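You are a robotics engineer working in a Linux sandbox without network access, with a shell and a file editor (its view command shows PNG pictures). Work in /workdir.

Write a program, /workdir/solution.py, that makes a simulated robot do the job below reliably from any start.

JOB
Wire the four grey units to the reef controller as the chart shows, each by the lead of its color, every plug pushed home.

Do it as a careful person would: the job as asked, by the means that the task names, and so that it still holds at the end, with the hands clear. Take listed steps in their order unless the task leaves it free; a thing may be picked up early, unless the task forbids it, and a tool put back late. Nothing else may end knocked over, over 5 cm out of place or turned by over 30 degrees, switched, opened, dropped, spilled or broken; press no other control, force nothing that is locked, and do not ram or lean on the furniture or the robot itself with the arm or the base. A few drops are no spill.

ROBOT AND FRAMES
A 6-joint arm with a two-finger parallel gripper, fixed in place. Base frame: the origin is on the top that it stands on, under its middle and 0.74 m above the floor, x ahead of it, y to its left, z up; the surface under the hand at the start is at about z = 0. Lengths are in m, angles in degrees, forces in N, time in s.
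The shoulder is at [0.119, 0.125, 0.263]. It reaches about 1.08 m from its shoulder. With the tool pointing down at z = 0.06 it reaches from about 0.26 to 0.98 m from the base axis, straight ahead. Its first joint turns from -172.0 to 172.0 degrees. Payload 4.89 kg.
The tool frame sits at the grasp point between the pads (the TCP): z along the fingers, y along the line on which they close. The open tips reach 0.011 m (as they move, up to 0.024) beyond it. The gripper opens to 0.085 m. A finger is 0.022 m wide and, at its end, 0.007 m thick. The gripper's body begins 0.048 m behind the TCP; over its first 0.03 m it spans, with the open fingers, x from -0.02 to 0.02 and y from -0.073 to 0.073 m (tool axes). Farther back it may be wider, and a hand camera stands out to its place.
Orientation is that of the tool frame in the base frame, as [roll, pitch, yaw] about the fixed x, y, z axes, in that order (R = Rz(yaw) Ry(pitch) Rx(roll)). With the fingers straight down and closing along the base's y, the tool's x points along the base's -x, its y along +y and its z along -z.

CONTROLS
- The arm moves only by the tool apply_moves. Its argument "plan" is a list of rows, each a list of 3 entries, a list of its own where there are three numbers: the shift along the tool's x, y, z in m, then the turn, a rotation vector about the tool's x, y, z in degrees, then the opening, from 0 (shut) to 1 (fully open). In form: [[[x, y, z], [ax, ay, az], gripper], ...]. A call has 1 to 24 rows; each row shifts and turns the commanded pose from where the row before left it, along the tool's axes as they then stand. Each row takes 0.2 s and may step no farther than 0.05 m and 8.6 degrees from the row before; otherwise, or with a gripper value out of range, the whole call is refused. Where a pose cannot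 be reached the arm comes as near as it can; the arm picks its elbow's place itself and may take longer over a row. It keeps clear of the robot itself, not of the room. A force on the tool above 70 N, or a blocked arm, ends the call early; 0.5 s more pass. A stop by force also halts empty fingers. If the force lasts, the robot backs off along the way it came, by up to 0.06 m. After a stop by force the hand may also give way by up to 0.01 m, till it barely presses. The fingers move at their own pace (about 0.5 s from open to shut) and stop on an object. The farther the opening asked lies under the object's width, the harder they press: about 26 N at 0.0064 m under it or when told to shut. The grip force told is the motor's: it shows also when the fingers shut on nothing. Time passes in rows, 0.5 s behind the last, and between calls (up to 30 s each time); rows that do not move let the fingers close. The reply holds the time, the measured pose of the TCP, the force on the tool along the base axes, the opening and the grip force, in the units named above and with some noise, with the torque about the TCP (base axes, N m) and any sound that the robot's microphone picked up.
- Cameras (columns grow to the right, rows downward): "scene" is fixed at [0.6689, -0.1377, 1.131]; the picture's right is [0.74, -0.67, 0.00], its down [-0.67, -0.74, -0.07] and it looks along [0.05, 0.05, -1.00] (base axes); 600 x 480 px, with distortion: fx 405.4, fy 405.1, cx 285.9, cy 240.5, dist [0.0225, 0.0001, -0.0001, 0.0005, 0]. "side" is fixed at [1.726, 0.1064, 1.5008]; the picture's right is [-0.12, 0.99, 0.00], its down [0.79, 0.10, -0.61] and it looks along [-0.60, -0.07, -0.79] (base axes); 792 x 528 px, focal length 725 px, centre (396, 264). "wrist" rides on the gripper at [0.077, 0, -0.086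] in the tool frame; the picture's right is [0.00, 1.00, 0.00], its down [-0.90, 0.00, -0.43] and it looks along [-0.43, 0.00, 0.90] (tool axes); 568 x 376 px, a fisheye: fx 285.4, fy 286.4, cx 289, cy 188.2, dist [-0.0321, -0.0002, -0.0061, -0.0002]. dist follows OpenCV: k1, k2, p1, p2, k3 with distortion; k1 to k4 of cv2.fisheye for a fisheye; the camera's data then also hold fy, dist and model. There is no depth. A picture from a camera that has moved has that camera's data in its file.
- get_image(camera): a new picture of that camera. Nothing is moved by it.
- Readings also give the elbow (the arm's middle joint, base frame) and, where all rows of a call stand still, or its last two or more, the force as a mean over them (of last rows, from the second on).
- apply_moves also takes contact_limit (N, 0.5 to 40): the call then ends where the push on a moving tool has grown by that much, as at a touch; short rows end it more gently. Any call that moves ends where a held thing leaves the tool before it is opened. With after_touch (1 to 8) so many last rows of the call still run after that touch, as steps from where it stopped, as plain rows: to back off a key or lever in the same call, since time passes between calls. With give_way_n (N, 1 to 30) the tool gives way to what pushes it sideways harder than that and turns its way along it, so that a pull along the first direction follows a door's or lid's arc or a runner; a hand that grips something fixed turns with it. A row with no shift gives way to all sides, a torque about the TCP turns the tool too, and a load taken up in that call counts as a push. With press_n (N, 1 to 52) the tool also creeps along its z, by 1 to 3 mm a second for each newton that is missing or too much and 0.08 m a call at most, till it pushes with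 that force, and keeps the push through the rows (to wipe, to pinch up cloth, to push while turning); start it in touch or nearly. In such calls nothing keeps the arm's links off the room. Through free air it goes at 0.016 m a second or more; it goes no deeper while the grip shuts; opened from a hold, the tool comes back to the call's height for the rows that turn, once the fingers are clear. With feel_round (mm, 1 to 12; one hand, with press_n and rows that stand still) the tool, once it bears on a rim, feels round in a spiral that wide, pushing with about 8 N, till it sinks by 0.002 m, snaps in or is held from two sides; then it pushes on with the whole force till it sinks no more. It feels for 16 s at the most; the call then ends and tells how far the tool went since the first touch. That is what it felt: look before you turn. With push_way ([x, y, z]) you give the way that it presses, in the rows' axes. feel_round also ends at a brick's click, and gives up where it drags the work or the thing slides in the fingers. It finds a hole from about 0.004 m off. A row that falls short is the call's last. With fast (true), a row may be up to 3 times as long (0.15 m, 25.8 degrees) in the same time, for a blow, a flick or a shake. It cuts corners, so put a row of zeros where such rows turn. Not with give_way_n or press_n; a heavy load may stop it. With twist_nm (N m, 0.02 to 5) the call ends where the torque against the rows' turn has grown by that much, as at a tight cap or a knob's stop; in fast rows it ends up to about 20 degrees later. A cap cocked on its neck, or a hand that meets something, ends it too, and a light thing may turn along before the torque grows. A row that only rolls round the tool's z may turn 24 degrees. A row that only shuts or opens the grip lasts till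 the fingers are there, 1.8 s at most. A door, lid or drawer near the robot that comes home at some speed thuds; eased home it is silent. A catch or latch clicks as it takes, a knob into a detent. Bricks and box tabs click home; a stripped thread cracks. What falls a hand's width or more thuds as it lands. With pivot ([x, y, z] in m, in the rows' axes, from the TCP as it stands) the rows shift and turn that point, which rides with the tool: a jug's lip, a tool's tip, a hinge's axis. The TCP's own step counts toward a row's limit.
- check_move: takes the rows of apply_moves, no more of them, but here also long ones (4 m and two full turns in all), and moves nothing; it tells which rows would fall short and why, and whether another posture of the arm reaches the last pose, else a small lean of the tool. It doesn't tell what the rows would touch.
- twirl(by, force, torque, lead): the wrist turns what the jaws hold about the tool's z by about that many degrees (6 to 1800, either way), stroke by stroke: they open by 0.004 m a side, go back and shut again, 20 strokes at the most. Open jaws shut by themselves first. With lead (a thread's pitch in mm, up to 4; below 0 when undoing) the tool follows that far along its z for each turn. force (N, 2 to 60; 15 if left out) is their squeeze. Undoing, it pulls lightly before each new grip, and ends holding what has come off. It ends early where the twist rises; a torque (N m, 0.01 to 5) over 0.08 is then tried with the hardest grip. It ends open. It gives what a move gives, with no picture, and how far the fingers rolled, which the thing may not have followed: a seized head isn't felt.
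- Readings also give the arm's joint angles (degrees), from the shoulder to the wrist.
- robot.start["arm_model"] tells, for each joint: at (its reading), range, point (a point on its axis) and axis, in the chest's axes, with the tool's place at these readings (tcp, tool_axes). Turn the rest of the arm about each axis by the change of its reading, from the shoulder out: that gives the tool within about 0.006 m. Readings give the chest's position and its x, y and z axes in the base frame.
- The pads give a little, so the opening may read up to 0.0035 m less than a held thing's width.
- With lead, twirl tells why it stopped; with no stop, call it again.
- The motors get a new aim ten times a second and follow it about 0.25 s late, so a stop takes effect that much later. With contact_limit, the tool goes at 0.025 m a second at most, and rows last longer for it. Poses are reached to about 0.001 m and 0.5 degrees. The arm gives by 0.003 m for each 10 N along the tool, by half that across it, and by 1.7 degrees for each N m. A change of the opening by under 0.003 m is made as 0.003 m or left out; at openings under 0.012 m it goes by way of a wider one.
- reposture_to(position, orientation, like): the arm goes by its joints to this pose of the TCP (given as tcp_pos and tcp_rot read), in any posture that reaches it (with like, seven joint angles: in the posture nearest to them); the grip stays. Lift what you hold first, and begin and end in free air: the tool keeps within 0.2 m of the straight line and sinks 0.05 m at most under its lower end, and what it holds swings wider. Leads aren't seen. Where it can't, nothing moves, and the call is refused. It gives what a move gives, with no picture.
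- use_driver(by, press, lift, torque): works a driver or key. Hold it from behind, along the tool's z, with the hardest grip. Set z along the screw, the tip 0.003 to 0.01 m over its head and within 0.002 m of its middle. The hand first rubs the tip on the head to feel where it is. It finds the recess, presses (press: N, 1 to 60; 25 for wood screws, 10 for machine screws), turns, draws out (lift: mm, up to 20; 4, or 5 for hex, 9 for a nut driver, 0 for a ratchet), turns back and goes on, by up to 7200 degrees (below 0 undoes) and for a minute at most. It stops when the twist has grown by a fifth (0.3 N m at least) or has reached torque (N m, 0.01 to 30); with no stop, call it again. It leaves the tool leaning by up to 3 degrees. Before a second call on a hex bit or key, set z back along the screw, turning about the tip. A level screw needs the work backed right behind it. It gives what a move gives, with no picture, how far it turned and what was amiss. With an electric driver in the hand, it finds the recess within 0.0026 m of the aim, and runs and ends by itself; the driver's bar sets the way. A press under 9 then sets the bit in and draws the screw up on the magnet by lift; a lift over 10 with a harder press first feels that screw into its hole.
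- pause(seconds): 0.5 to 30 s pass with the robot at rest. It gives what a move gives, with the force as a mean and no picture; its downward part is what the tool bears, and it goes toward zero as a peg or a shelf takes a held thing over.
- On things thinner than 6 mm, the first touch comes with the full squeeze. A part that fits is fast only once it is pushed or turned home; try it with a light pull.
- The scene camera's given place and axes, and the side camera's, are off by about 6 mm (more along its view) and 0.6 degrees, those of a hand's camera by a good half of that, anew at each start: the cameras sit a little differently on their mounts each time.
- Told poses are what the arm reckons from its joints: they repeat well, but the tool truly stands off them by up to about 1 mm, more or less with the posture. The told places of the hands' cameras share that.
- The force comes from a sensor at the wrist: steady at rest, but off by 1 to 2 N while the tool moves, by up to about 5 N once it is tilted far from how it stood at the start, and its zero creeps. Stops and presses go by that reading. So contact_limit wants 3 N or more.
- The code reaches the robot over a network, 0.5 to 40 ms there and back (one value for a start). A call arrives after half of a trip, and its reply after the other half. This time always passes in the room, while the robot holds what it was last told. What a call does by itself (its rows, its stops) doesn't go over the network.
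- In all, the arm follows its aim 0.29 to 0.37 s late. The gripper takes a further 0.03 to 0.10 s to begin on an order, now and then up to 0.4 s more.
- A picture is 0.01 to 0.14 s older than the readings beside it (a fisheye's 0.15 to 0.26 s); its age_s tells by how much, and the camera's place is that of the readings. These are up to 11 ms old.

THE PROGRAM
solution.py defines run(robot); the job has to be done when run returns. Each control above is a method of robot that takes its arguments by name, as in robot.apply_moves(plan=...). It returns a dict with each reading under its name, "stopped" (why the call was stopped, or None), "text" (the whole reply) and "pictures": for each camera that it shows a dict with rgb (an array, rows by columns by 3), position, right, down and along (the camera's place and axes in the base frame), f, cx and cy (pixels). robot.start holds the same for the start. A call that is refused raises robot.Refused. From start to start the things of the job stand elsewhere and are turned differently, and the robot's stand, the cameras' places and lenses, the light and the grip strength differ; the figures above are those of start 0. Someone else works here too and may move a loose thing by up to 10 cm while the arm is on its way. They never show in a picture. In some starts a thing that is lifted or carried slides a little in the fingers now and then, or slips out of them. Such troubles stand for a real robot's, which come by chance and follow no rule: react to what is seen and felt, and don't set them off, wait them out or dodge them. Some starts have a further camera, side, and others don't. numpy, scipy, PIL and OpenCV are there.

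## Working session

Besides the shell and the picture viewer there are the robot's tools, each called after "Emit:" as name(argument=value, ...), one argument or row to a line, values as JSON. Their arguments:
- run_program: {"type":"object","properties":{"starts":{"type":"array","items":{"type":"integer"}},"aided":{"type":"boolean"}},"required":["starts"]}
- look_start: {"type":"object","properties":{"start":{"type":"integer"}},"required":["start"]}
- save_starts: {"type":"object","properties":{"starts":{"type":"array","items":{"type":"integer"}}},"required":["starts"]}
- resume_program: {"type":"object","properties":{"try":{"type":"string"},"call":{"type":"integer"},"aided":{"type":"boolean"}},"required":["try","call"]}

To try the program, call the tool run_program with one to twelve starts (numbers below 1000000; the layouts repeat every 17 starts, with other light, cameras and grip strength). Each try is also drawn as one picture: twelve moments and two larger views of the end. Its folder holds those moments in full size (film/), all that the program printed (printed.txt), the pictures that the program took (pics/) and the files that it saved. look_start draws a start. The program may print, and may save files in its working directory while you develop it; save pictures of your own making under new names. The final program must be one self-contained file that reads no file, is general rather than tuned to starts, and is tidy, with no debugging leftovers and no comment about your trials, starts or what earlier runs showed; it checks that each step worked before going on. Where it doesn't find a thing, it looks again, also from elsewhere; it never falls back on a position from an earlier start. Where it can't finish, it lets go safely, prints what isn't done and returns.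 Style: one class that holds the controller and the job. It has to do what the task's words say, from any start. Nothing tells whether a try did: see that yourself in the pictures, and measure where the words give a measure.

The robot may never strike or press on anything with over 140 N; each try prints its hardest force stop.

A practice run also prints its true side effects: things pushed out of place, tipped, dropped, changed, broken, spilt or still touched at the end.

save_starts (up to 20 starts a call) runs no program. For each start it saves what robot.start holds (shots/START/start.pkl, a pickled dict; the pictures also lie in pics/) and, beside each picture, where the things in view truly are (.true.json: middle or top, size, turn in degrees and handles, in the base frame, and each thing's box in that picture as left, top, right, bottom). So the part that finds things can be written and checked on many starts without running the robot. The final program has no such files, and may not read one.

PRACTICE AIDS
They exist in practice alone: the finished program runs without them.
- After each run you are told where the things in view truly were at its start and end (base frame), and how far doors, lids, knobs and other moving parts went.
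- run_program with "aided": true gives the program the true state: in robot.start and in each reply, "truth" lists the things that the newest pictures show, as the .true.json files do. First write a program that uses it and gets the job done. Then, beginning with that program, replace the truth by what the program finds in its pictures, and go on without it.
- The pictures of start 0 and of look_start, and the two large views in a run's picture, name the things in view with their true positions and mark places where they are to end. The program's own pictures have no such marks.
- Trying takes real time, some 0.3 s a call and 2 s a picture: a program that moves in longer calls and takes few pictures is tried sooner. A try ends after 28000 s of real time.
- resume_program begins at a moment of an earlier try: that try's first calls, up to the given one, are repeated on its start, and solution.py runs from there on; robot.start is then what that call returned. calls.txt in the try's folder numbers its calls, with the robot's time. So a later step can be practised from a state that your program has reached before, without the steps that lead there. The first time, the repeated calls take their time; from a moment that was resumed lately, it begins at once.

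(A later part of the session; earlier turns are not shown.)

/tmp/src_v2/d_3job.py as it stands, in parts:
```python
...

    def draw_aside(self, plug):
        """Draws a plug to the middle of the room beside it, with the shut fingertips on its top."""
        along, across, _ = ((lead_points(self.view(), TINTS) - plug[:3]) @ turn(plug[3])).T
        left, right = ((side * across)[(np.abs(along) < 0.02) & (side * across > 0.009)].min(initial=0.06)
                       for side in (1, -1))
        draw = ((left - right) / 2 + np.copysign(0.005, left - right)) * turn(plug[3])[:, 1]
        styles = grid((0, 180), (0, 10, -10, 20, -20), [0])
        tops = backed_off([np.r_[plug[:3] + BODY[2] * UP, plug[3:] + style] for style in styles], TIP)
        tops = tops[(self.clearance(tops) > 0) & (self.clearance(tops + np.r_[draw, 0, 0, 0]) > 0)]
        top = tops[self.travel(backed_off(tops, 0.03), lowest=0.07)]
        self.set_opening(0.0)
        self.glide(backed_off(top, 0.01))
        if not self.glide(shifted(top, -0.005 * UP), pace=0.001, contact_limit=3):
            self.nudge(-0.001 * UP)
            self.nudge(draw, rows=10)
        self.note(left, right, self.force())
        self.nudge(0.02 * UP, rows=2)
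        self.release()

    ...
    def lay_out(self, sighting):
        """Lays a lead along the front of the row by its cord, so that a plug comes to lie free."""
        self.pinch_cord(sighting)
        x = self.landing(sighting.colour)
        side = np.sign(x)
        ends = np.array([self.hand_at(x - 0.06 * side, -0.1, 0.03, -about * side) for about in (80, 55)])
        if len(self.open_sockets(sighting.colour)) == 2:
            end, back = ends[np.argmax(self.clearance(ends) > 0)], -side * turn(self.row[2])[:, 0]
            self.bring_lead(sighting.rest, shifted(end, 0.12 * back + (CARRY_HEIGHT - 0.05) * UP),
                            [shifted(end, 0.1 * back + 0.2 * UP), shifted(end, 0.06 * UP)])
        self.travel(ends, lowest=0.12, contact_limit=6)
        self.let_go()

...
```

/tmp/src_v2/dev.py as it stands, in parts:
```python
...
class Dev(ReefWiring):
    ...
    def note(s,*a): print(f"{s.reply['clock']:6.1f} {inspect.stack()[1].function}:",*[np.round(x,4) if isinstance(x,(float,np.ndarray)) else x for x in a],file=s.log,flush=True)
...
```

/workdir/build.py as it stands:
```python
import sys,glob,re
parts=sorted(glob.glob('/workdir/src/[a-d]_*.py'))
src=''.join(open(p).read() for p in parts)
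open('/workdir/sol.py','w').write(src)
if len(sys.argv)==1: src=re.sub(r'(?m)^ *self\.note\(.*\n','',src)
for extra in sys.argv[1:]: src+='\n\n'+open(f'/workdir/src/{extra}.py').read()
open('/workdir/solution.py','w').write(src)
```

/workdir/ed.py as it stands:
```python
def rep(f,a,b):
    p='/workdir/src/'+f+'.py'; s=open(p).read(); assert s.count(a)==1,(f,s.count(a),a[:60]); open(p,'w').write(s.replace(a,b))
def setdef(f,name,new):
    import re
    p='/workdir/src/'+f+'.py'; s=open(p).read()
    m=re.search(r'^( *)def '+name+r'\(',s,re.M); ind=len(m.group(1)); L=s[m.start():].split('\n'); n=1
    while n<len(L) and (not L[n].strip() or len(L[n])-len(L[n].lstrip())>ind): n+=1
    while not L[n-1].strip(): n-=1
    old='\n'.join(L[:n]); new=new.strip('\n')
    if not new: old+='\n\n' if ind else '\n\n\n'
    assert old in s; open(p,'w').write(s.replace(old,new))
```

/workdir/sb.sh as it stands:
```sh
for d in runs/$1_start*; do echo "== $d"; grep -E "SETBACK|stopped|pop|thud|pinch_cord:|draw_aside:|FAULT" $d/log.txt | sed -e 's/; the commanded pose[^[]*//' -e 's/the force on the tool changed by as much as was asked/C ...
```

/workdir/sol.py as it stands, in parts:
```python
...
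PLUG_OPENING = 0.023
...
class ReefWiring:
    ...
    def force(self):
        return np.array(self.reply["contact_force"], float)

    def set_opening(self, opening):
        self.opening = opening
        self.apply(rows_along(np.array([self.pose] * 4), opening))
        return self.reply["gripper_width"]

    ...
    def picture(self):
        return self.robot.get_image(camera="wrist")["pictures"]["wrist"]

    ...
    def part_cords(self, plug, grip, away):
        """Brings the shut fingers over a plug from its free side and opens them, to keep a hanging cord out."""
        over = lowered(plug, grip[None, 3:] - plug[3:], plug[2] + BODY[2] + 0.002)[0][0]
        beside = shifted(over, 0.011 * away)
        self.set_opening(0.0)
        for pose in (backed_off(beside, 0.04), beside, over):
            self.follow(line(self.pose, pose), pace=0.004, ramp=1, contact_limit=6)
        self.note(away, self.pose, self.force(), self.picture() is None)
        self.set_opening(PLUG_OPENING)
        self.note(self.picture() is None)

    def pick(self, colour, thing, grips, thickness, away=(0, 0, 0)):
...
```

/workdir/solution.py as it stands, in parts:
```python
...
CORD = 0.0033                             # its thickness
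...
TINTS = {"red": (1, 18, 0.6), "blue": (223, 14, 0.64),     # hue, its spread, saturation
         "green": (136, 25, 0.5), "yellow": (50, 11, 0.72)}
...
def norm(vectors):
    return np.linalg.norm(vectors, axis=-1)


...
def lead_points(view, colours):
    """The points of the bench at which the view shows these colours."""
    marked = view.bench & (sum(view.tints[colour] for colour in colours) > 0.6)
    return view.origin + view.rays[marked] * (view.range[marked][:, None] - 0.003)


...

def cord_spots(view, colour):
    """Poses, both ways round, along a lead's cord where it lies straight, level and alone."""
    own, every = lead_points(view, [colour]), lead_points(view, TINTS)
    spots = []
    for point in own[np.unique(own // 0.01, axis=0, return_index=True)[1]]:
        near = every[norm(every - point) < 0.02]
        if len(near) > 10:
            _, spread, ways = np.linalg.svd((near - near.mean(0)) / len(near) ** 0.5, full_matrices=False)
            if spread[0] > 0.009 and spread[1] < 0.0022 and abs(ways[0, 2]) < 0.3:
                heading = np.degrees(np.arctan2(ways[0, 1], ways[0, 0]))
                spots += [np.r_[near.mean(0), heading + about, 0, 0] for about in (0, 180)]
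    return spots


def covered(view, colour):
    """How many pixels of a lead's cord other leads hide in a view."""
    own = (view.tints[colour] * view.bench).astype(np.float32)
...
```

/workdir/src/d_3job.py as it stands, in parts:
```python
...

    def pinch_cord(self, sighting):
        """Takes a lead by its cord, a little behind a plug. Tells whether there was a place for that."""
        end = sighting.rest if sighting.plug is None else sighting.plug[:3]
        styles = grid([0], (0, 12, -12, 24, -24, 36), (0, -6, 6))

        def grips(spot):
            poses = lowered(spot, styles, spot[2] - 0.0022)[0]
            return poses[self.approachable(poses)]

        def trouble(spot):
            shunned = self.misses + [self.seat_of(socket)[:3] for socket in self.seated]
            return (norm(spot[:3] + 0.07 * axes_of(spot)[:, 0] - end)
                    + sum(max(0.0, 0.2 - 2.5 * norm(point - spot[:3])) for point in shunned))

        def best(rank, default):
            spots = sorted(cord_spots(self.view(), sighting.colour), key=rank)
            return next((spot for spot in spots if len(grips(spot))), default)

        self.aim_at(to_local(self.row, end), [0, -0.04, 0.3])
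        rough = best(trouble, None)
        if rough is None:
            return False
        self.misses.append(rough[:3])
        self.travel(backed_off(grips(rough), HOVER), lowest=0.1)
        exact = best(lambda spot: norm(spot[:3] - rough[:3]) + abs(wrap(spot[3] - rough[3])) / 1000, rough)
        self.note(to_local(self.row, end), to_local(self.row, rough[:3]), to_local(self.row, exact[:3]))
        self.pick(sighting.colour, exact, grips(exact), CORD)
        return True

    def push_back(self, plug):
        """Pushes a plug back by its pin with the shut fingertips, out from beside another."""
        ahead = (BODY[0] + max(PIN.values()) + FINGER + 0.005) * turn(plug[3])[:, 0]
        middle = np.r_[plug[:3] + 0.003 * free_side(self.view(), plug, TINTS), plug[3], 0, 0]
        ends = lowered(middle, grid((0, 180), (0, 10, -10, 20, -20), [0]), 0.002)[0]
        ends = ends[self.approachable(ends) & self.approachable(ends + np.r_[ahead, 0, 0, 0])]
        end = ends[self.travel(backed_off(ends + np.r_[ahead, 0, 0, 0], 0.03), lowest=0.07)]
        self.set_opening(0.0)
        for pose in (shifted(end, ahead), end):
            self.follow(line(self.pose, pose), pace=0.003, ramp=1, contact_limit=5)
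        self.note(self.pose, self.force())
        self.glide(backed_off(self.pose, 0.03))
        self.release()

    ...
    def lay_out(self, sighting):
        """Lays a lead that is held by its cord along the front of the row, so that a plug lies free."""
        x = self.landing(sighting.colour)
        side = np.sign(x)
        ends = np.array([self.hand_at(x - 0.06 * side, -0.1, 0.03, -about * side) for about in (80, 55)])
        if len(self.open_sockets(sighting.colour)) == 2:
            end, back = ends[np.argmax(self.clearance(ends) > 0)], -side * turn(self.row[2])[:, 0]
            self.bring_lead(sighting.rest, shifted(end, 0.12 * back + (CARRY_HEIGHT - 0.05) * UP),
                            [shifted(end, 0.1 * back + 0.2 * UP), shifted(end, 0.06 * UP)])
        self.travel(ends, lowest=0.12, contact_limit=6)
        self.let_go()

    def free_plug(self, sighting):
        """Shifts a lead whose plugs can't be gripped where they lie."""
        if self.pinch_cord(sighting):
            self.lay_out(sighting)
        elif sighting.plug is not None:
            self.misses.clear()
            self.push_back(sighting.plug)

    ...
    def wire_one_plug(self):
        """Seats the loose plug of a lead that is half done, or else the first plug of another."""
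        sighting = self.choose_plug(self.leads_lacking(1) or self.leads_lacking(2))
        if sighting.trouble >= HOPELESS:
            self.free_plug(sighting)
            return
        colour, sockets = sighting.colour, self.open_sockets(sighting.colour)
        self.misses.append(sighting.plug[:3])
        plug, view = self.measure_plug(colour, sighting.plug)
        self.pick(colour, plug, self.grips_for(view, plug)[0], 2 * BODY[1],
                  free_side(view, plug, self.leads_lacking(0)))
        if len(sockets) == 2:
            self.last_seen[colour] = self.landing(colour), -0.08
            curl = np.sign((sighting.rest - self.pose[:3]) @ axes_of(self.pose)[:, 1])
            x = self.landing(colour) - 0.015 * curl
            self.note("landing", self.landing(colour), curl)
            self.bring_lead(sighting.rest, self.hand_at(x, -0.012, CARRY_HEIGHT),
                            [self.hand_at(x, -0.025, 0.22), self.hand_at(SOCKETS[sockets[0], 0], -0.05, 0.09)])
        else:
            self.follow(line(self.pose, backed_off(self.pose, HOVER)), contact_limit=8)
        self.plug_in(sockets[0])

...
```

View /workdir/v/a.png

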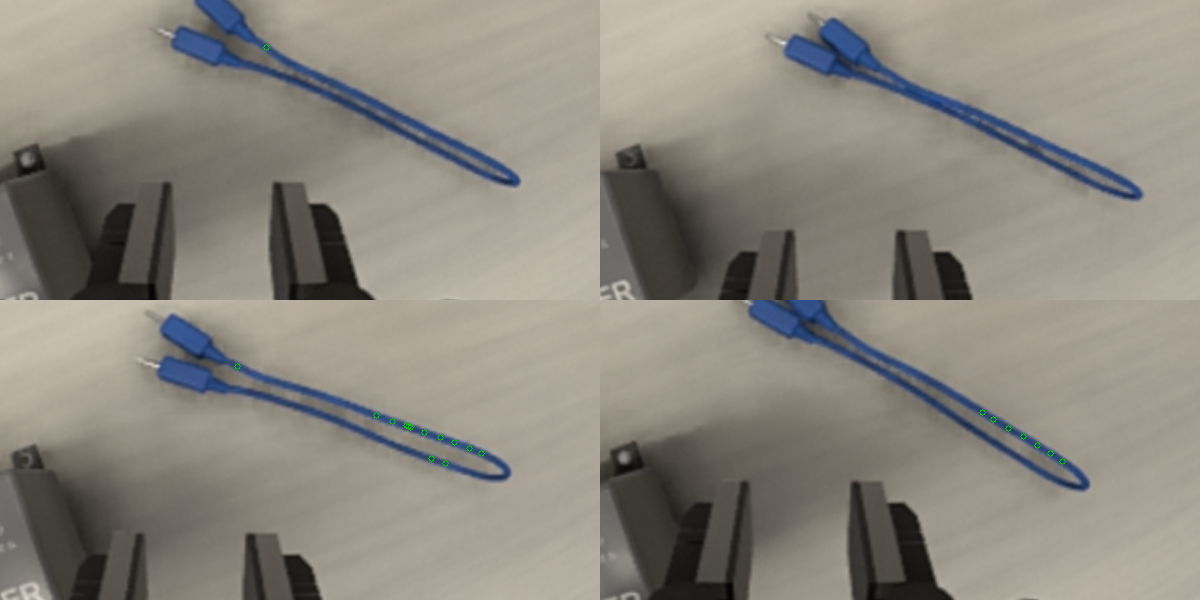

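```bash
cd /workdir && grep -h -A1 "pinch_cord:" runs/0{17,18,19,22}*/log.txt | grep "pick:" | cut -c1-160; python - <<'E'
from ed import *
setdef('c_plugs','cord_spots','''
def cord_spots(view, colour):
    """Poses, both ways round, along a lead's cord where it lies straight and level: alone, or else doubled."""
    own, every = lead_points(view, [colour]), lead_points(view, TINTS)
    alone, doubled = [], []
    for point in own[np.unique(own // 0.01, axis=0, return_index=True)[1]]:
        near = every[norm(every - point) < 0.02]
        if len(near) > 10:
            _, spread, ways = np.linalg.svd((near - near.mean(0)) / len(near) ** 0.5, full_matrices=False)
            own_share = np.sum(norm(own - point) < 0.02) / len(near)
            if spread[0] > 0.009 and spread[1] < 0.007 and abs(ways[0, 2]) < 0.3 and own_share > 0.9:
                heading = np.degrees(np.arctan2(ways[0, 1], ways[0, 0]))
                spots = alone if spread[1] < 0.0022 else doubled
                spots += [np.r_[near.mean(0), heading + about, 0, 0] for about in (0, 180)]
    return alone or doubled
''')
setdef('d_3job','push_back','')
setdef('d_3job','free_plug','')
rep('d_3job','self.free_plug(sighting)','self.lay_out(sighting)')
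old=open('/tmp/src_v2/d_3job.py').read(); setdef('d_3job','pinch_cord',old[old.index('    def pinch_cord'):old.index('    def draw_aside')])
rep('d_3job','''        """Lays a lead that is held by its cord along the front of the row, so that a plug lies free."""
''','''        """Lays a lead along the front of the row by its cord, so that a plug comes to lie free."""
        self.pinch_cord(sighting)
''')
rep('d_3job','grips(exact), CORD)','grips(exact), 1.3 * CORD)')
E
python build.py dev res && sed -n '/def pinch_cord/,/carrying a lead/p' solution.py
```

```text
 230.9 pick: blue [0. 0. 0.] [-0.6287  0.2882 -0.4682] [-0.1669 -0.     21.5303] 0.0032 [-0.2 -0.7  0.3]
  81.2 pick: blue [0. 0. 0.] [ 0.1321 -0.1429  0.079 ] [-0.1153  0.     22.0799] 0.0031 [ 0.2 -0.4 -0.2]
 187.8 pick: blue [0. 0. 0.] [-0.1162 -0.0231 -0.7289] [-0.0354 -0.     21.2703] 0.0028 [ 0.2 -0.3  0.1]
 192.0 pick: red [0. 0. 0.] [ 0.4223 -0.2258  1.1345] [ 0.1181  0.     23.1338] 0.0031 [0.2 0.9 1.4]
 245.8 pick: blue [0. 0. 0.] [-0.3407 -0.1041 -0.0516] [ 0.345  -0.     21.8482] 0.0032 [-0.5  0.4  0.8]
 178.6 pick: blue [0. 0. 0.] [-0.0681 -0.2216 -0.9947] [ 0.0751  0.     21.0051] 0.0032 [-0.1 -0.2  0.7]
 394.6 pick: red [0. 0. 0.] [-0.0629 -0.0632 -0.1739] [-0.0137 -0.     21.9263] 0.0024 [-0.3  0.1  0.3]
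 252.4 pick: yellow [0. 0. 0.] [-0.0277 -0.0815  0.0487] [-0.0796 -0.     22.0487] 0.0029 [ 0.9 -0.4 -0.9]
 566.1 pick: green [0. 0. 0.] [ 0.0623  0.0754 -0.3166] [ 0.111  -0.     21.7833] 0.0025 [ 0.4 -0.1  0.2]
 268.2 pick: yellow [0. 0. 0.] [0.344  0.3145 1.0273] [ 0.1744 -0.     23.0271] 0.002 [-0.1  0.   0.2]
    def pinch_cord(self, sighting):
        """Takes a lead whose plug can't be gripped by its cord, a little behind that plug."""
        end = sighting.rest if sighting.plug is None else sighting.plug[:3]
        styles = grid([0], (0, 12, -12, 24, -24, 36), (0, -6, 6))

        def grips(spot):
            poses = lowered(spot, styles, spot[2] - 0.0022)[0]
            return poses[self.approachable(poses)]

        def trouble(spot):
            shunned = self.misses + [self.seat_of(socket)[:3] for socket in self.seated]
            return (norm(spot[:3] + 0.07 * axes_of(spot)[:, 0] - end)
                    + sum(max(0.0, 0.2 - 2.5 * norm(point - spot[:3])) for point in shunned))

        def best(rank):
            for spot in sorted(cord_spots(self.view(), sighting.colour), key=rank):
                if len(grips(spot)):
                    return spot
            self.misses.clear()   # the plugs get another chance
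            raise RuntimeError(f"the {sighting.colour} lead can't be gripped where it lies")

        self.aim_at(to_local(self.row, end), [0, -0.04, 0.3])
        rough = best(trouble)
        self.misses.append(rough[:3])
        self.travel(backed_off(grips(rough), HOVER), lowest=0.1)
        exact = best(lambda spot: norm(spot[:3] - rough[:3]) + abs(wrap(spot[3] - rough[3])) / 1000)
        self.note(to_local(self.row, end), to_local(self.row, rough[:3]), to_local(self.row, exact[:3]))
        self.pick(sighting.colour, exact, grips(exact), 1.3 * CORD)

    # -------------------------------------------------- carrying a lead
```

Emit:
resume_program(
  try="026_start17",
  call=221,
)

```text
start 17: the program ran to its end; ended at 702 s after 200 calls; force stops 0; side effects: none; picture: runs/033_start17/film.png
truly, at the start (base frame, m): red control lead middle [0.419, -0.316, 0.003]; red plug middle [0.283, -0.267, 0.007], turned 41.0 degrees; red plug middle [0.388, -0.174, 0.007], turned 41.0 degrees; blue control lead middle [0.875, 0.282, 0.003]; blue plug middle [0.783, 0.347, 0.007], turned 41.0 degrees; blue plug middle [0.823, 0.383, 0.007], turned 41.0 degrees; green control lead middle [0.348, -0.186, 0.003]; green plug middle [0.28, -0.098, 0.007], turned 24.0 degrees; green plug middle [0.33, -0.076, 0.007], turned 24.0 degrees; yellow control lead middle [0.984, 0.238, 0.003]; yellow plug middle [0.842, 0.247, 0.007], turned 57.0 degrees; yellow plug middle [0.918, 0.365, 0.007], turned 57.0 degrees; wiring chart middle [0.407, 0.236, 0.133], turned 38.0 degrees
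truly, at the end (base frame, m): red control lead middle [0.419, -0.316, 0.003]; red plug middle [0.283, -0.267, 0.007], turned 41.0 degrees; red plug middle [0.388, -0.174, 0.007], turned 41.0 degrees; blue control lead middle [0.684, -0.1, 0.023]; blue plug middle [0.555, -0.099, 0.042], turned 45.0 degrees; blue plug middle [0.697, 0.043, 0.042], turned -136.0 degrees; green control lead middle [0.348, -0.186, 0.003]; green plug middle [0.28, -0.098, 0.007], turned 24.0 degrees; green plug middle [0.33, -0.076, 0.007], turned 24.0 degrees; yellow control lead middle [0.815, -0.006, 0.017]; yellow plug middle [0.669, 0.011, 0.042], turned 45.0 degrees; yellow plug middle [0.808, 0.151, 0.043], turned 45.0 degrees; wiring chart middle [0.433, 0.266, 0.133], turned 38.0 degrees
```

```bash
cd /workdir && grep -v "push_home\|inspect" runs/033_start17/log.txt | cut -c1-220
```

```text
 388.6 picture: pic 0 wire_one_plug/choose_plug
 388.6 sightings: blue [0.3505 0.1033 0.0066] 47 0.0 20.4
 388.6 sightings: blue [0.3666 0.1169 0.0067] 27 0.0 20.0
 392.1 picture: pic 1 pinch_cord/best
 395.9 picture: pic 2 pinch_cord/best
 395.9 pinch_cord: [0.3666 0.1169 0.0067] [0.4083 0.0583 0.0029] [0.4409 0.0223 0.0021]
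 404.4 pick: blue [  0. -24.   0.] [ 0.7061  0.1791 -0.13  ] [ 1.5581 -0.     25.869 ] 0.0027 [-1.3  0.3  1.6]
 438.2 picture: pic 3 wire_one_plug/choose_plug
 442.4 picture: pic 4 wire_one_plug/choose_plug
 447.9 picture: pic 5 wire_one_plug/choose_plug
 451.6 picture: pic 6 wire_one_plug/choose_plug
 455.2 picture: pic 7 wire_one_plug/choose_plug
 455.2 sightings: blue [-0.175  -0.0764  0.007 ] -115 0.0 0.9437
 459.8 picture: pic 8 wire_one_plug/measure_plug
 462.5 picture: pic 9 wire_one_plug/measure_plug
 462.5 measure_plug: blue [-0.1752 -0.0754  0.0093] [26.4117 -8.2701  0.    ] 0.5593 0.0033
 465.4 picture: pic 10 wire_one_plug/measure_plug
 467.9 picture: pic 11 wire_one_plug/measure_plug
 467.9 measure_plug: blue [-0.1753 -0.0754  0.0076] [24.7622 -6.5974  0.    ] 0.535 0.0033
 470.6 picture: pic 12 wire_one_plug/measure_plug
 472.9 picture: pic 13 wire_one_plug/measure_plug
 472.9 measure_plug: blue [-0.1753 -0.0754  0.01  ] [26.1322 -7.043   0.    ] 0.5808 0.0033
 478.2 picture: pic 14 wire_one_plug/choose_plug
 482.9 picture: pic 15 wire_one_plug/choose_plug
 488.3 picture: pic 16 wire_one_plug/choose_plug
 492.0 picture: pic 17 wire_one_plug/choose_plug
 495.6 picture: pic 18 wire_one_plug/choose_plug
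 495.6 sightings: blue [-0.1751 -0.0761  0.0071] -115 0.0 5.9175
 500.2 picture: pic 19 wire_one_plug/measure_plug
 502.9 picture: pic 20 wire_one_plug/measure_plug
 502.9 measure_plug: blue [-0.1752 -0.0753  0.0095] [26.7156 -8.161   0.    ] 0.5647 0.0033
 505.7 picture: pic 21 wire_one_plug/measure_plug
 510.9 picture: pic 22 wire_one_plug/choose_plug
 515.5 picture: pic 23 wire_one_plug/choose_plug
 521.0 picture: pic 24 wire_one_plug/choose_plug
 524.7 picture: pic 25 wire_one_plug/choose_plug
 528.3 picture: pic 26 wire_one_plug/choose_plug
 528.3 sightings: blue [-0.1755 -0.0759  0.007 ] -115 0.0 20.9264
 531.9 picture: pic 27 pinch_cord/best
 535.8 picture: pic 28 pinch_cord/best
 535.8 pinch_cord: [-0.1755 -0.0759  0.007 ] [-0.0872 -0.1125  0.0029] [-0.0821 -0.1185  0.0027]
 544.2 pick: blue [0. 0. 0.] [ 0.722  -0.0557  0.8689] [ 0.5909  0.     22.9696] 0.0021 [-1.1  0.4  1.3]
 576.1 picture: pic 29 wire_one_plug/choose_plug
 576.1 sightings: blue [ 0.008  -0.1258  0.0068] -110 0.0 1.1024
 576.1 sightings: blue [-0.1973 -0.103   0.0069] 26 0.0 0.5356
 579.2 picture: pic 30 wire_one_plug/measure_plug
 581.8 picture: pic 31 wire_one_plug/measure_plug
 581.8 measure_plug: blue [-0.1964 -0.1035  0.0089] [158.7332   5.5291   0.    ] 0.9407 0.0
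 590.3 pick: blue [0. 8. 0.] [ 0.6099 -0.5881 -0.1954] [ 2.379   0.     20.3192] 0.0129 [-1.1  0.6  1.1]
 590.3 wire_one_plug: landing -0.138 1.0
 613.0 picture: pic 32 wire_one_plug/plug_in/in_hand
 613.0 plug_in: inhand None
 643.9 apply: None ['heard: snap'] [  0.7019   0.0373   0.0595 134.5746   7.3     -0.1984] [5.9, -7.3, 2.4]
 651.9 picture: pic 33 wire_one_plug/choose_plug
 651.9 sightings: blue [-0.1189 -0.094   0.0069] 121 0.1 0.2219
 657.1 picture: pic 34 wire_one_plug/measure_plug
 659.6 picture: pic 35 wire_one_plug/measure_plug
 659.6 measure_plug: blue [-0.1184 -0.0944  0.008 ] [-104.3023   -3.6936    0.    ] 0.9455 0.0
 668.3 pick: blue [0. 8. 0.] [ 0.6087 -0.0995  0.7046] [ 1.3864  0.     21.1214] 0.0129 [-0.9 -0.1  1. ]
 678.0 picture: pic 36 wire_one_plug/plug_in/in_hand
 678.0 plug_in: inhand None
 697.1 apply: None ['heard: snap'] [  0.5588  -0.1037   0.0628 134.8608   7.5001  -0.2974] [9.3, -9.7, -2.1]
 701.8 run: END {4: 'yellow', 7: 'yellow', 5: 'blue', 1: 'blue'}
```

```bash
cd /workdir && cat src/d_2setup.py; sed -n 1,75p solution.py
```

```text
    def find_bench(self):
        """Finds the row of housings and the chart, looking round from where the hand is."""
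        fixed = [make_view(picture) for picture in self.robot.start["pictures"].values()]
        top = within_reach(self.arm, np.r_[self.pose[:2], 0.46, self.pose[3], 0, 0])
        wrist = top[:3] - self.arm.hand * axes_of(top)[:, 2]
        facing = posture(self.arm, top).swing[0] + 180
        self.follow(line(self.pose, top))
        views = []
        for pitch, headings in ((10, (-110, 0, 110)), (45, (135, 45, -45, -135))):
            for heading in headings:
                path = sweep(self.arm, self.pose, np.r_[self.pose[:3], facing + heading, pitch, 0])
                path[:, :3] = wrist + self.arm.hand * axes_of(path)[:, :, 2]
                path[0, :3] = self.pose[:3]
                self.follow(path)
                views.append(make_view(self.picture()))
            rows = search_pattern(fixed + views, row_pattern(0.011), (-0.2, -0.9), (1.0, 0.9),
                                  np.arange(0.0, 360.0, 4.0))
            row_score, row = best_place(fixed + views, row_pattern(0.004), rows)
            behind = to_base(row, [0, 0.3, 0])[:2]
            charts = search_pattern(fixed + views, chart_pattern(0.018), behind - 0.3, behind + 0.3,
                                    row[2] + np.arange(-40.0, 41.0, 4.0))
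            chart_score, chart = best_place(fixed + views, chart_pattern(0.006), charts)
            self.note(row_score, row, chart_score, chart)
            if row_score > 0.6 and chart_score > 0.5:
                self.row, self.chart, self.opening = row, chart, PLUG_OPENING
                return
        raise RuntimeError("the controller and the chart aren't in sight")

    def look_at_chart(self, aside=0.0):
        """Takes a view of the chart and measures its place anew."""
        about = self.chart[2] - self.row[2]
        self.aim_at(to_local(self.row, to_base(self.chart, on_board(0.0, 0.11))),
                    turn(about) @ [aside, -0.22, 0.26], about)
        view = self.view()
        places = search_pattern([view], chart_pattern(0.018), self.chart[:2] - 0.15, self.chart[:2] + 0.15,
                                self.chart[2] + np.arange(-40.0, 41.0, 4.0))
        score, place = best_place([view], chart_pattern(0.004), [self.chart] + places[:2])
        self.note(score, place, place - self.chart)
        if score < 0.5:
            raise RuntimeError("the chart isn't where it was")
        self.chart = place
        return view

    def locate_sockets(self):
        """Measures the row's place and the camera's mount on the sockets; returns the views."""
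        pictures = []
        for looks in (((0.17, 0), (0.0, 0), (-0.17, 0), (-0.13, -130), (0.13, 130)),
                      ((0.2, 150), (0.0, 110), (-0.2, -150), (0.0, -60))):
            for x, heading in looks:
                with suppress(RuntimeError):
                    self.aim_at([x, 0, 0.045], [0, -0.14, 0.17], heading)
                    pictures.append(self.picture())
            mount, row, misfits = fit_rings(pictures, self.row)
            self.note(mount * 1000, row, len(misfits), np.median(misfits))
            if (misfits < 0.6).sum() >= 18:
                self.mount, self.row = mount, row
                return [make_view(picture, mount) for picture in pictures]
        raise RuntimeError("the sockets can't be made out")

    def read_chart(self, row_views):
        """Reads which lead goes to which unit and port, by the labels on the housings."""
        for aside in (0.0, 0.1, -0.1):
            view = self.look_at_chart(aside)
            labels = match_labels(view, self.chart, row_views, self.row)
            choices, leads = zip(*map(assigned, (line_colours(view, self.chart),
                                                 labels[:, UNITS], labels[:, PORTS])))
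            self.note(choices, np.array(leads))
            if min(leads) > 0.2:
                self.wiring = {list(TINTS)[colour]: (PORTS[port], UNITS[unit])
                               for colour, unit, port in zip(*choices)}
                return
        raise RuntimeError("the chart can't be read")

    # ---------------------------------------------------------- the chart

    def make_room(self):
        """Sets the chart aside if the shoulder would meet it as the arm swings along the bench."""
        over_bench = to_base(self.row, grid(np.linspace(-0.48, 0.48, 25), (-0.02, 0.1), [0.3]))
        balls = posture(self.arm, [within_reach(self.arm, np.r_[point, self.row[2] + 90, 8, 0])
                                   for point in over_bench]).inner.reshape(-1, 4)
        if gap_to(balls, chart_boxes(self.chart)) > 0.022:
            return
        leads = np.zeros((0, 3))
        for side in (0.38, -0.38):
            with suppress(RuntimeError):
                self.aim_at([side, 0.15, 0], [0, 0, 0.45])
                leads = np.vstack([leads, lead_points(self.view(), TINTS)])
        self.look_at_chart()
        foot = grid((-1, 1), (-1, 1), [0]) * np.r_[CHART_FOOT, 0]
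        rear = max(0.46, to_local(self.row, to_base(self.chart, foot))[:, 1].max() + 0.002)
        board = on_board(*grid(np.linspace(-0.21, 0.21, 15), np.linspace(0.06, CHART_HEIGHT, 9)).T)
        moves = grid(np.arange(-0.3, 0.301, 0.01), np.arange(-0.1, 0.101, 0.02), (0, -10, 10))
        for move in moves[np.argsort(norm(moves / [1, 0.5, 150]))]:
            place = self.chart + turn(self.row[2]) @ move
            x, y, _ = to_local(self.row, to_base(place, foot)).T
            if (np.abs(x).max() < 0.55 and y.min() > 0.12 and y.max() < rear
                    and gap_to(balls, chart_boxes(place)) > 0.033
                    and gap_to(np.c_[to_base(place, board), np.zeros(len(board))], STAND) > 0.005
                    and (np.abs(to_local(place, leads)[:, :2]) < CHART_FOOT + 0.008).all(1).sum() < 10
                    and len(self.chart_holds(place))):
                self.move_chart(place)
                return
        raise RuntimeError("there is no room to set the chart aside")

    def chart_holds(self, place):
        """The pairs of grips, of the chart where it stands and at a place, that the arm can take."""
        room = []
        for end in (self.chart, place):
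            grips = chart_grips(end)
            room += [gap_to(posture(self.arm, grips).outer, chart_boxes(end)),
                     self.clearance(grips, mind_chart=False),
                     self.clearance(backed_off(grips, HOVER), mind_chart=False)]
        return np.stack([chart_grips(self.chart), chart_grips(place)], 1)[np.min(room, 0) > 0.012]

    def move_chart(self, place):
        """Carries the chart by its top edge to a place, and looks whether it stands there."""
        self.note(self.chart, place)
        holds = self.chart_holds(place)
        grip, goal = holds[self.travel(backed_off(holds[:, 0], HOVER))]
        self.note(grip, goal)
        self.set_opening(0.05)
        try:
            if not self.glide(grip, contact_limit=5) or not 0.001 < self.set_opening(0.0) < 0.008:
                raise RuntimeError("the chart's edge wasn't gripped")
            if self.chart_home is None:
                self.chart_home = self.chart
            self.follow(line(self.pose, shifted(grip, 0.008 * UP)), pace=0.004)
            self.follow(line(self.pose, shifted(goal, 0.008 * UP)), pace=0.012, ramp=4)
            self.glide(goal, pace=0.003, contact_limit=8)
        finally:
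            if not self.opening:
                self.chart = self.chart + np.r_[(self.pose - grip)[:2], wrap(self.pose[3] - grip[3])]
            self.set_opening(0.05)
            self.glide(backed_off(self.pose, HOVER))
            self.opening = PLUG_OPENING
        self.look_at_chart()
        if norm(self.chart[:2] - place[:2]) > 0.015:
            raise RuntimeError("the chart doesn't stand where it was put")

    def restore_chart(self):
        """Puts the chart back where it stood before it was set aside."""
        self.look_at_chart()
        away = self.chart - self.chart_home
        if norm(away[:2]) > 0.015:
            self.move_chart(self.chart_home + away * 0.006 / norm(away[:2]))
"""Wires the four grey units to the reef controller as the chart shows.

A place is (x, y, yaw) on the table. The frames of the row of housings and of
the chart have x to the right as seen from their front, y inward and z up.
A pose of the hand is (x, y, z, heading, pitch, roll): the heading is that of
the tool's x (the camera's side, where a held plug's pin points), and pitch and
roll lean the fingers away from straight down. Metres and degrees throughout.
"""
from contextlib import suppress
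from functools import cache
from itertools import permutations, product
from types import SimpleNamespace

import cv2
import numpy as np
from scipy import ndimage
from scipy.optimize import least_squares
from scipy.spatial.transform import Rotation

UP = np.array([0.0, 0.0, 1.0])
FLIP = np.diag([1.0, -1.0, -1.0])
FULL_OPENING = 0.085
PLUG_OPENING = 0.023
TIP = 0.0242                              # the fingertips beyond the TCP, round a plug
HOVER = 0.07                              # from the last look to the grip
ARM_STIFFNESS = 3300.0                    # N/m, across the fingers
FINGER = 0.011                            # half the width of a finger
HAND = np.array([[0.08, 0, -0.098, 0.028], [-0.045, 0, -0.1, 0.03]]   # balls in the tool frame
                + [[0, side * y, z, radius] for side in (-1, 1) for y, z, radius in
                   ((0.011, 0.014, 0.01), (0.02, -0.008, 0.012),
                    (0.034, -0.029, 0.017), (0.043, -0.06, 0.021))])
STAND = [(np.array(centre), np.eye(3), np.array(half)) for centre, half in   # the robot's plate and foot
         (([0, -0.055, 0.05], [0.155, 0.175, 0.055]), ([0.06, 0, 0.17], [0.087, 0.087, 0.18]))]
POLE, POLE_RADIUS = np.array([-0.075, -0.165]), 0.04

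SOCKETS = np.array([[x, 0.0, 0.042] for x in
                    (-0.218, -0.138, -0.063, -0.021, 0.021, 0.063, 0.138, 0.218)])
UNITS, PORTS = (0, 1, 6, 7), (2, 3, 4, 5)
RING_RADIUS = 0.008

BODY = np.array([0.0145, 0.0065, 0.0065]) # half sizes of a plug's body
CORD = 0.0033                             # its thickness
CARRY_HEIGHT = 0.55                       # a hanging lead clears the housings
HOPELESS = 20.0                           # the trouble of a plug that can't be gripped
PIN = {"red": 0.014, "blue": 0.014, "green": 0.0095, "yellow": 0.0095}
TINTS = {"red": (1, 18, 0.6), "blue": (223, 14, 0.64),     # hue, its spread, saturation
         "green": (136, 25, 0.5), "yellow": (50, 11, 0.72)}
TABLE = np.array([[-0.64, -0.23], [0.64, 0.52]])           # corners, in the row's frame
SEARCH_SPOTS = [(0.37, 0.08), (-0.37, 0.08), (-0.18, -0.1), (0.18, -0.1), (0.15, 0.13), (-0.15, 0.13),
                (-0.33, 0.3), (-0.52, 0.05), (0.52, 0.05), (0.33, 0.3)]

CHART_LEAN = 30.0
CHART_FOOT = np.array([0.21, 0.0965])     # half sizes
CHART_HEIGHT = 0.30                       # along the board
# Where a socket's label is printed on its housing, and where and how large on the chart.
NAME_FIELD = SimpleNamespace(label_x=(-0.029, 0.029), label_z=(0.0525, 0.0675),
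                             across=(-0.192, -0.064), scale=1.65, ink=-1)
PORT_FIELD = SimpleNamespace(label_x=(-0.01, 0.01), label_z=(0.0505, 0.0745),
                             across=(0.163, 0.191), scale=0.75, ink=1)


# ---------------------------------------------------------------- geometry

def turn(yaw):
    return Rotation.from_euler("z", yaw, degrees=True).as_matrix()


def wrap(angle):
    return (angle + 180.0) % 360.0 - 180.0


def norm(vectors):
    return np.linalg.norm(vectors, axis=-1)
```

```bash
cd /workdir && cat > t31.py <<'E'
import glob,re,numpy as np,collections,sys
seen=collections.defaultdict(list); ch=collections.defaultdict(list)
for d in sorted(sum((glob.glob(f'runs/{r}_*') for r in sys.argv[1:]),[])):
    n=int(d.split('start')[1])%17; first={}
    for l in open(d+'/log.txt'):
        nums=[float(x) for x in re.findall(r'-?\d+\.?\d*(?:e-?\d+)?',l)]
        if 'measure_plug:' in l: first.setdefault(l.split()[2],nums[1:3])
        if 'look_at_chart:' in l and np.hypot(*nums[5:7])>0.012: print('chart jump',d,l.strip())
    for c,p in first.items(): seen[n,c].append((d,p))
for k,v in sorted(seen.items()):
    P=np.array([p for _,p in v]); s=np.linalg.norm(P-P[0],axis=1)
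    if s.max()>0.004: print(k,len(v),s.round(3))
E
python t31.py 014 021 027 028
```

```text
(3, 'green') 4 [0.    0.009 0.018 0.007]
(11, 'green') 4 [0.    0.003 0.001 0.006]
(11, 'yellow') 4 [0.    0.    0.001 0.14 ]
(15, 'yellow') 4 [0.    0.14  0.    0.001]
```

```bash
cd /workdir && python - <<'E'
from ed import *
rep('d_3job','grips(exact), 1.3 * CORD)','grips(exact), 1.3 * CORD)   # one strand or two')
rep('d_3job','''        self.note(away, self.pose, self.force(), self.picture() is None)
        self.set_opening(PLUG_OPENING)
        self.note(self.picture() is None)
''','''        self.note(away, self.pose, self.force())
        self.set_opening(PLUG_OPENING)
''')
E
sed -i 's/draw_aside:/part_cords:/' sb.sh; cat src/fault.py; python build.py dev fault; python -m pyflakes sol.py 2>&1 | head
```

```text
class Faulty(Dev):
    def __init__(s,robot):
        super().__init__(robot); s.rng=np.random.default_rng(int(abs(robot.start['tcp_pos'][0])*1e4)+SEED); s.left=dict(QUOTA); s.carries=0
    def due(s,kind,p):
        if s.left.get(kind,0)>0 and s.rng.random()<p:
            s.left[kind]-=1; s.note('FAULT',kind,to_local(s.row,s.pose[:3]).round(2)); return True
    def drop(s):
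        s.set_opening(0.03); s.set_opening(0.0); raise RuntimeError('injected drop')
    def follow(s,path,pace=0.045,ramp=2,**g):
        if s.held and len(path)>4 and s.due('drop' if ramp==6 else "lowdrop",0.2):
            super().follow(path[:s.rng.integers(3,len(path))],pace,ramp,**g); s.drop()
        super().follow(path,pace,ramp,**g)
    def choose_plug(s,colours):
        r=super().choose_plug(colours)
        if s.due('hopeless%d'%len(s.open_sockets(r.colour)),0.35): r.trouble=HOPELESS
        return r
    def push_home(s,home):
        if s.due('half',0.2):
            s.nudge((home-s.pose)[:3]-turn(s.row[2])[:,1]*0.004,rows=4); s.nudge(-0.001*turn(s.row[2])[:,1]); return True
        return super().push_home(home)
SEED=0
QUOTA=dict(drop=2,lowdrop=2)
def run(robot):
    j=Faulty(robot)
    try: j.run()
    except Exception: traceback.print_exc()
    j.note('END',j.seated); j.save()
python3.13: No module named pyflakes
```

```bash
cd /workdir && sed -i 's/^SEED=0/SEED=7/; s/^QUOTA=.*/QUOTA=dict(drop=1,lowdrop=1)/' src/fault.py && python build.py dev fault && tail -8 solution.py | head -3
```

```text
        return super().push_home(home)
SEED=7
QUOTA=dict(drop=1,lowdrop=1)
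```

Emit:
run_program(
  starts=[19,20,22,28,29,31,33,34],
  aided=true,
)

```text
start 19: the program ran to its end; ended at 682 s after 397 calls; force stops 0; side effects: none; picture: runs/034_start19/film.png
truly, at the start (base frame, m): red control lead middle [0.29, -0.246, 0.005]; red plug middle [0.185, -0.134, 0.007], turned 8.0 degrees; red plug middle [0.324, -0.115, 0.007], turned 8.0 degrees; blue control lead middle [0.802, 0.252, 0.003]; blue plug middle [0.702, 0.306, 0.007], turned 48.0 degrees; blue plug middle [0.738, 0.346, 0.007], turned 48.0 degrees; green control lead middle [0.3, -0.278, 0.003]; green plug middle [0.202, -0.227, 0.007], turned 48.0 degrees; green plug middle [0.238, -0.186, 0.007], turned 48.0 degrees; yellow control lead middle [0.839, 0.208, 0.003]; yellow plug middle [0.699, 0.237, 0.007], turned 49.0 degrees; yellow plug middle [0.791, 0.343, 0.007], turned 49.0 degrees; wiring chart middle [0.39, 0.209, 0.133], turned 28.0 degrees
truly, at the end (base frame, m): red control lead middle [0.594, -0.229, 0.019]; red plug middle [0.428, -0.227, 0.042], turned 45.0 degrees; red plug middle [0.566, -0.087, 0.042], turned 45.0 degrees; blue control lead middle [0.623, -0.167, 0.02]; blue plug middle [0.484, -0.17, 0.042], turned 45.0 degrees; blue plug middle [0.627, -0.029, 0.042], turned 45.0 degrees; green control lead middle [0.677, -0.115, 0.027]; green plug middle [0.539, -0.118, 0.042], turned 45.0 degrees; green plug middle [0.681, 0.024, 0.043], turned 45.0 degrees; yellow control lead middle [0.757, -0.068, 0.019]; yellow plug middle [0.598, -0.059, 0.042], turned -135.0 degrees; yellow plug middle [0.738, 0.079, 0.042], turned 45.0 degrees; wiring chart middle [0.401, 0.213, 0.133], turned 28.0 degrees
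Trying again: injected drop
Trying again: injected drop

start 20: the program ran to its end; ended at 632 s after 383 calls; force stops 0; side effects: none; picture: runs/034_start20/film.png
truly, at the start (base frame, m): red control lead middle [0.328, -0.302, 0.003]; red plug middle [0.183, -0.281, 0.007], turned 52.0 degrees; red plug middle [0.27, -0.171, 0.007], turned 53.0 degrees; blue control lead middle [0.883, 0.214, 0.005]; blue plug middle [0.764, 0.225, 0.007], turned 76.0 degrees; blue plug middle [0.792, 0.268, 0.007], turned 80.0 degrees; green control lead middle [0.287, -0.199, 0.004]; green plug middle [0.191, -0.148, 0.007], turned 49.0 degrees; green plug middle [0.222, -0.109, 0.007], turned 47.0 degrees; yellow control lead middle [0.804, 0.247, 0.003]; yellow plug middle [0.662, 0.261, 0.007], turned 55.0 degrees; yellow plug middle [0.742, 0.375, 0.007], turned 55.0 degrees
truly, at the end (base frame, m): red control lead middle [0.541, -0.213, 0.023]; red plug middle [0.532, -0.053, 0.042], turned 45.0 degrees; red plug middle [0.392, -0.192, 0.042], turned -135.0 degrees; blue control lead middle [0.587, -0.132, 0.02]; blue plug middle [0.448, -0.134, 0.042], turned 45.0 degrees; blue plug middle [0.591, 0.007, 0.042], turned 45.0 degrees; green control lead middle [0.641, -0.078, 0.02]; green plug middle [0.503, -0.083, 0.042], turned 46.0 degrees; green plug middle [0.645, 0.059, 0.042], turned 45.0 degrees; yellow control lead middle [0.713, -0.04, 0.017]; yellow plug middle [0.562, -0.024, 0.042], turned 45.0 degrees; yellow plug middle [0.702, 0.116, 0.042], turned 45.0 degrees
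Trying again: injected drop
Trying again: injected drop

start 22: the program ran to its end; ended at 726 s after 459 calls; force stops 0; side effects: none; picture: runs/034_start22/film.png
truly, at the start (base frame, m): red control lead middle [0.423, -0.249, 0.003]; red plug middle [0.278, -0.254, 0.007], turned 63.0 degrees; red plug middle [0.342, -0.129, 0.007], turned 63.0 degrees; blue control lead middle [0.836, 0.348, 0.003]; blue plug middle [0.722, 0.347, 0.007], turned 77.0 degrees; blue plug middle [0.735, 0.4, 0.007], turned 77.0 degrees; green control lead middle [0.316, -0.116, 0.003]; green plug middle [0.268, -0.066, 0.007], turned 75.0 degrees; green plug middle [0.282, -0.014, 0.007], turned 75.0 degrees; yellow control lead middle [0.93, 0.269, 0.003]; yellow plug middle [0.789, 0.29, 0.007], turned 52.0 degrees; yellow plug middle [0.875, 0.401, 0.007], turned 52.0 degrees; wiring chart middle [0.375, 0.256, 0.133], turned 40.0 degrees
truly, at the end (base frame, m): red control lead middle [0.654, -0.17, 0.017]; red plug middle [0.498, -0.156, 0.042], turned 45.0 degrees; red plug middle [0.637, -0.017, 0.042], turned 45.0 degrees; blue control lead middle [0.693, -0.097, 0.02]; blue plug middle [0.555, -0.1, 0.042], turned 45.0 degrees; blue plug middle [0.696, 0.043, 0.042], turned 44.0 degrees; green control lead middle [0.729, -0.049, 0.029]; green plug middle [0.61, -0.048, 0.041], turned 46.0 degrees; green plug middle [0.751, 0.095, 0.042], turned 45.0 degrees; yellow control lead middle [0.829, 0.005, 0.023]; yellow plug middle [0.669, 0.011, 0.041], turned -135.0 degrees; yellow plug middle [0.809, 0.15, 0.041], turned 45.0 degrees
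Trying again: injected drop
Trying again: injected drop
Trying again: the green plug can't be made out
Trying again: the green plug can't be made out

start 28: the program ran to its end; ended at 777 s after 472 calls; force stops 0; side effects: none; picture: runs/034_start28/film.png
truly, at the start (base frame, m): red control lead middle [0.296, -0.32, 0.004]; red plug middle [0.153, -0.273, 0.007], turned 44.0 degrees; red plug middle [0.262, -0.187, 0.007], turned 48.0 degrees; blue control lead middle [0.736, 0.233, 0.005]; blue plug middle [0.646, 0.309, 0.007], turned 20.0 degrees; blue plug middle [0.697, 0.327, 0.007], turned 20.0 degrees; green control lead middle [0.31, -0.316, 0.004]; green plug middle [0.211, -0.271, 0.007], turned 52.0 degrees; green plug middle [0.242, -0.226, 0.007], turned 47.0 degrees; yellow control lead middle [0.839, 0.224, 0.003]; yellow plug middle [0.697, 0.243, 0.007], turned 53.0 degrees; yellow plug middle [0.781, 0.355, 0.007], turned 53.0 degrees; wiring chart middle [0.394, 0.19, 0.133], turned 58.0 degrees
truly, at the end (base frame, m): red control lead middle [0.578, -0.246, 0.019]; red plug middle [0.428, -0.227, 0.042], turned 45.0 degrees; red plug middle [0.567, -0.087, 0.042], turned 45.0 degrees; blue control lead middle [0.629, -0.156, 0.021]; blue plug middle [0.484, -0.17, 0.042], turned 45.0 degrees; blue plug middle [0.626, -0.028, 0.042], turned 44.0 degrees; green control lead middle [0.677, -0.114, 0.02]; green plug middle [0.539, -0.118, 0.042], turned 46.0 degrees; green plug middle [0.681, 0.023, 0.042], turned 44.0 degrees; yellow control lead middle [0.747, -0.076, 0.017]; yellow plug middle [0.598, -0.059, 0.042], turned 45.0 degrees; yellow plug middle [0.737, 0.08, 0.042], turned 45.0 degrees
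Trying again: injected drop
Trying again: injected drop
Trying again: the plug didn't go home

start 29: the program ran to its end; ended at 667 s after 392 calls; force stops 0; side effects: none; picture: runs/034_start29/film.png
truly, at the start (base frame, m): red control lead middle [0.385, -0.149, 0.052]; red plug middle [0.269, -0.197, 0.007], turned 75.0 degrees; red plug middle [0.306, -0.062, 0.007], turned 75.0 degrees; blue control lead middle [0.93, 0.195, 0.003]; blue plug middle [0.817, 0.196, 0.007], turned 76.0 degrees; blue plug middle [0.83, 0.248, 0.007], turned 75.0 degrees; green control lead middle [0.346, -0.376, 0.003]; green plug middle [0.268, -0.298, 0.007], turned 31.0 degrees; green plug middle [0.314, -0.27, 0.007], turned 31.0 degrees; yellow control lead middle [0.852, 0.205, 0.004]; yellow plug middle [0.711, 0.231, 0.007], turned 50.0 degrees; yellow plug middle [0.801, 0.338, 0.007], turned 50.0 degrees; wiring chart middle [0.419, 0.22, 0.133], turned 49.0 degrees
truly, at the end (base frame, m): red control lead middle [0.575, -0.245, 0.023]; red plug middle [0.567, -0.087, 0.042], turned 45.0 degrees; red plug middle [0.427, -0.226, 0.042], turned -135.0 degrees; blue control lead middle [0.622, -0.167, 0.02]; blue plug middle [0.484, -0.17, 0.042], turned 45.0 degrees; blue plug middle [0.626, -0.028, 0.042], turned 45.0 degrees; green control lead middle [0.677, -0.114, 0.027]; green plug middle [0.539, -0.118, 0.042], turned 46.0 degrees; green plug middle [0.68, 0.024, 0.042], turned 45.0 degrees; yellow control lead middle [0.759, -0.065, 0.021]; yellow plug middle [0.738, 0.08, 0.041], turned -135.0 degrees; yellow plug middle [0.598, -0.06, 0.042], turned 45.0 degrees
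Trying again: injected drop
Trying again: injected drop

start 31: the program ran to its end; ended at 652 s after 392 calls; force stops 0; side effects: none; picture: runs/034_start31/film.png
truly, at the start (base frame, m): red control lead middle [0.287, -0.303, 0.003]; red plug middle [0.145, -0.273, 0.007], turned 49.0 degrees; red plug middle [0.236, -0.167, 0.007], turned 49.0 degrees; blue control lead middle [0.782, 0.17, 0.005]; blue plug middle [0.741, 0.275, 0.007], turned 9.0 degrees; blue plug middle [0.791, 0.282, 0.007], turned 10.0 degrees; green control lead middle [0.309, -0.107, 0.003]; green plug middle [0.2, -0.102, 0.007], turned 73.0 degrees; green plug middle [0.215, -0.051, 0.007], turned 73.0 degrees; yellow control lead middle [0.831, 0.239, 0.002]; yellow plug middle [0.688, 0.244, 0.007], turned 57.0 degrees; yellow plug middle [0.762, 0.364, 0.007], turned 58.0 degrees
truly, at the end (base frame, m): red control lead middle [0.573, -0.249, 0.02]; red plug middle [0.567, -0.087, 0.042], turned 45.0 degrees; red plug middle [0.428, -0.227, 0.042], turned -135.0 degrees; blue control lead middle [0.623, -0.167, 0.02]; blue plug middle [0.484, -0.17, 0.042], turned 45.0 degrees; blue plug middle [0.626, -0.028, 0.042], turned 45.0 degrees; green control lead middle [0.676, -0.114, 0.023]; green plug middle [0.538, -0.118, 0.042], turned 45.0 degrees; green plug middle [0.68, 0.024, 0.042], turned 45.0 degrees; yellow control lead middle [0.747, -0.076, 0.017]; yellow plug middle [0.598, -0.059, 0.042], turned 45.0 degrees; yellow plug middle [0.737, 0.08, 0.042], turned 45.0 degrees
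Trying again: injected drop
Trying again: injected drop

start 33: the program ran to its end; ended at 660 s after 395 calls; force stops 0; side effects: none; picture: runs/034_start33/film.png
truly, at the start (base frame, m): red control lead middle [0.389, -0.393, 0.003]; red plug middle [0.25, -0.35, 0.007], turned 45.0 degrees; red plug middle [0.352, -0.253, 0.007], turned 44.0 degrees; blue control lead middle [0.755, 0.323, 0.003]; blue plug middle [0.648, 0.359, 0.007], turned 58.0 degrees; blue plug middle [0.677, 0.405, 0.007], turned 58.0 degrees; green control lead middle [0.259, -0.368, 0.003]; green plug middle [0.22, -0.265, 0.007], turned 7.0 degrees; green plug middle [0.273, -0.258, 0.007], turned 7.0 degrees; yellow control lead middle [0.89, 0.148, 0.003]; yellow plug middle [0.753, 0.189, 0.007], turned 44.0 degrees; yellow plug middle [0.854, 0.286, 0.007], turned 44.0 degrees; wiring chart middle [0.368, 0.138, 0.133], turned 55.0 degrees
truly, at the end (base frame, m): red control lead middle [0.574, -0.248, 0.019]; red plug middle [0.566, -0.087, 0.042], turned 45.0 degrees; red plug middle [0.427, -0.226, 0.042], turned -135.0 degrees; blue control lead middle [0.611, -0.155, 0.024]; blue plug middle [0.626, -0.029, 0.042], turned 44.0 degrees; blue plug middle [0.484, -0.17, 0.042], turned 46.0 degrees; green control lead middle [0.676, -0.113, 0.02]; green plug middle [0.539, -0.118, 0.042], turned 46.0 degrees; green plug middle [0.68, 0.024, 0.042], turned 45.0 degrees; yellow control lead middle [0.756, -0.069, 0.023]; yellow plug middle [0.737, 0.08, 0.042], turned -135.0 degrees; yellow plug middle [0.599, -0.06, 0.042], turned 45.0 degrees
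Trying again: injected drop
Trying again: injected drop

start 34: the program ran to its end; ended at 674 s after 417 calls; force stops 0; side effects: none; picture: runs/034_start34/film.png
truly, at the start (base frame, m): red control lead middle [0.419, -0.316, 0.003]; red plug middle [0.283, -0.267, 0.007], turned 41.0 degrees; red plug middle [0.388, -0.174, 0.007], turned 41.0 degrees; blue control lead middle [0.875, 0.282, 0.003]; blue plug middle [0.783, 0.347, 0.007], turned 41.0 degrees; blue plug middle [0.823, 0.383, 0.007], turned 41.0 degrees; green control lead middle [0.348, -0.186, 0.003]; green plug middle [0.28, -0.098, 0.007], turned 24.0 degrees; green plug middle [0.33, -0.076, 0.007], turned 24.0 degrees; yellow control lead middle [0.984, 0.238, 0.003]; yellow plug middle [0.842, 0.247, 0.007], turned 57.0 degrees; yellow plug middle [0.918, 0.365, 0.007], turned 57.0 degrees; wiring chart middle [0.407, 0.236, 0.133], turned 38.0 degrees
truly, at the end (base frame, m): red control lead middle [0.647, -0.173, 0.023]; red plug middle [0.637, -0.016, 0.042], turned 45.0 degrees; red plug middle [0.499, -0.156, 0.042], turned -135.0 degrees; blue control lead middle [0.682, -0.083, 0.031]; blue plug middle [0.555, -0.1, 0.042], turned -135.0 degrees; blue plug middle [0.696, 0.043, 0.042], turned -136.0 degrees; green control lead middle [0.745, -0.037, 0.028]; green plug middle [0.752, 0.094, 0.042], turned -78.0 degrees; green plug middle [0.609, -0.047, 0.042], turned 46.0 degrees; yellow control lead middle [0.817, -0.006, 0.015]; yellow plug middle [0.669, 0.012, 0.042], turned 45.0 degrees; yellow plug middle [0.809, 0.15, 0.042], turned 45.0 degrees
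Trying again: injected drop
Trying again: injected drop
Trying again: the blue lead wasn't gripped
```

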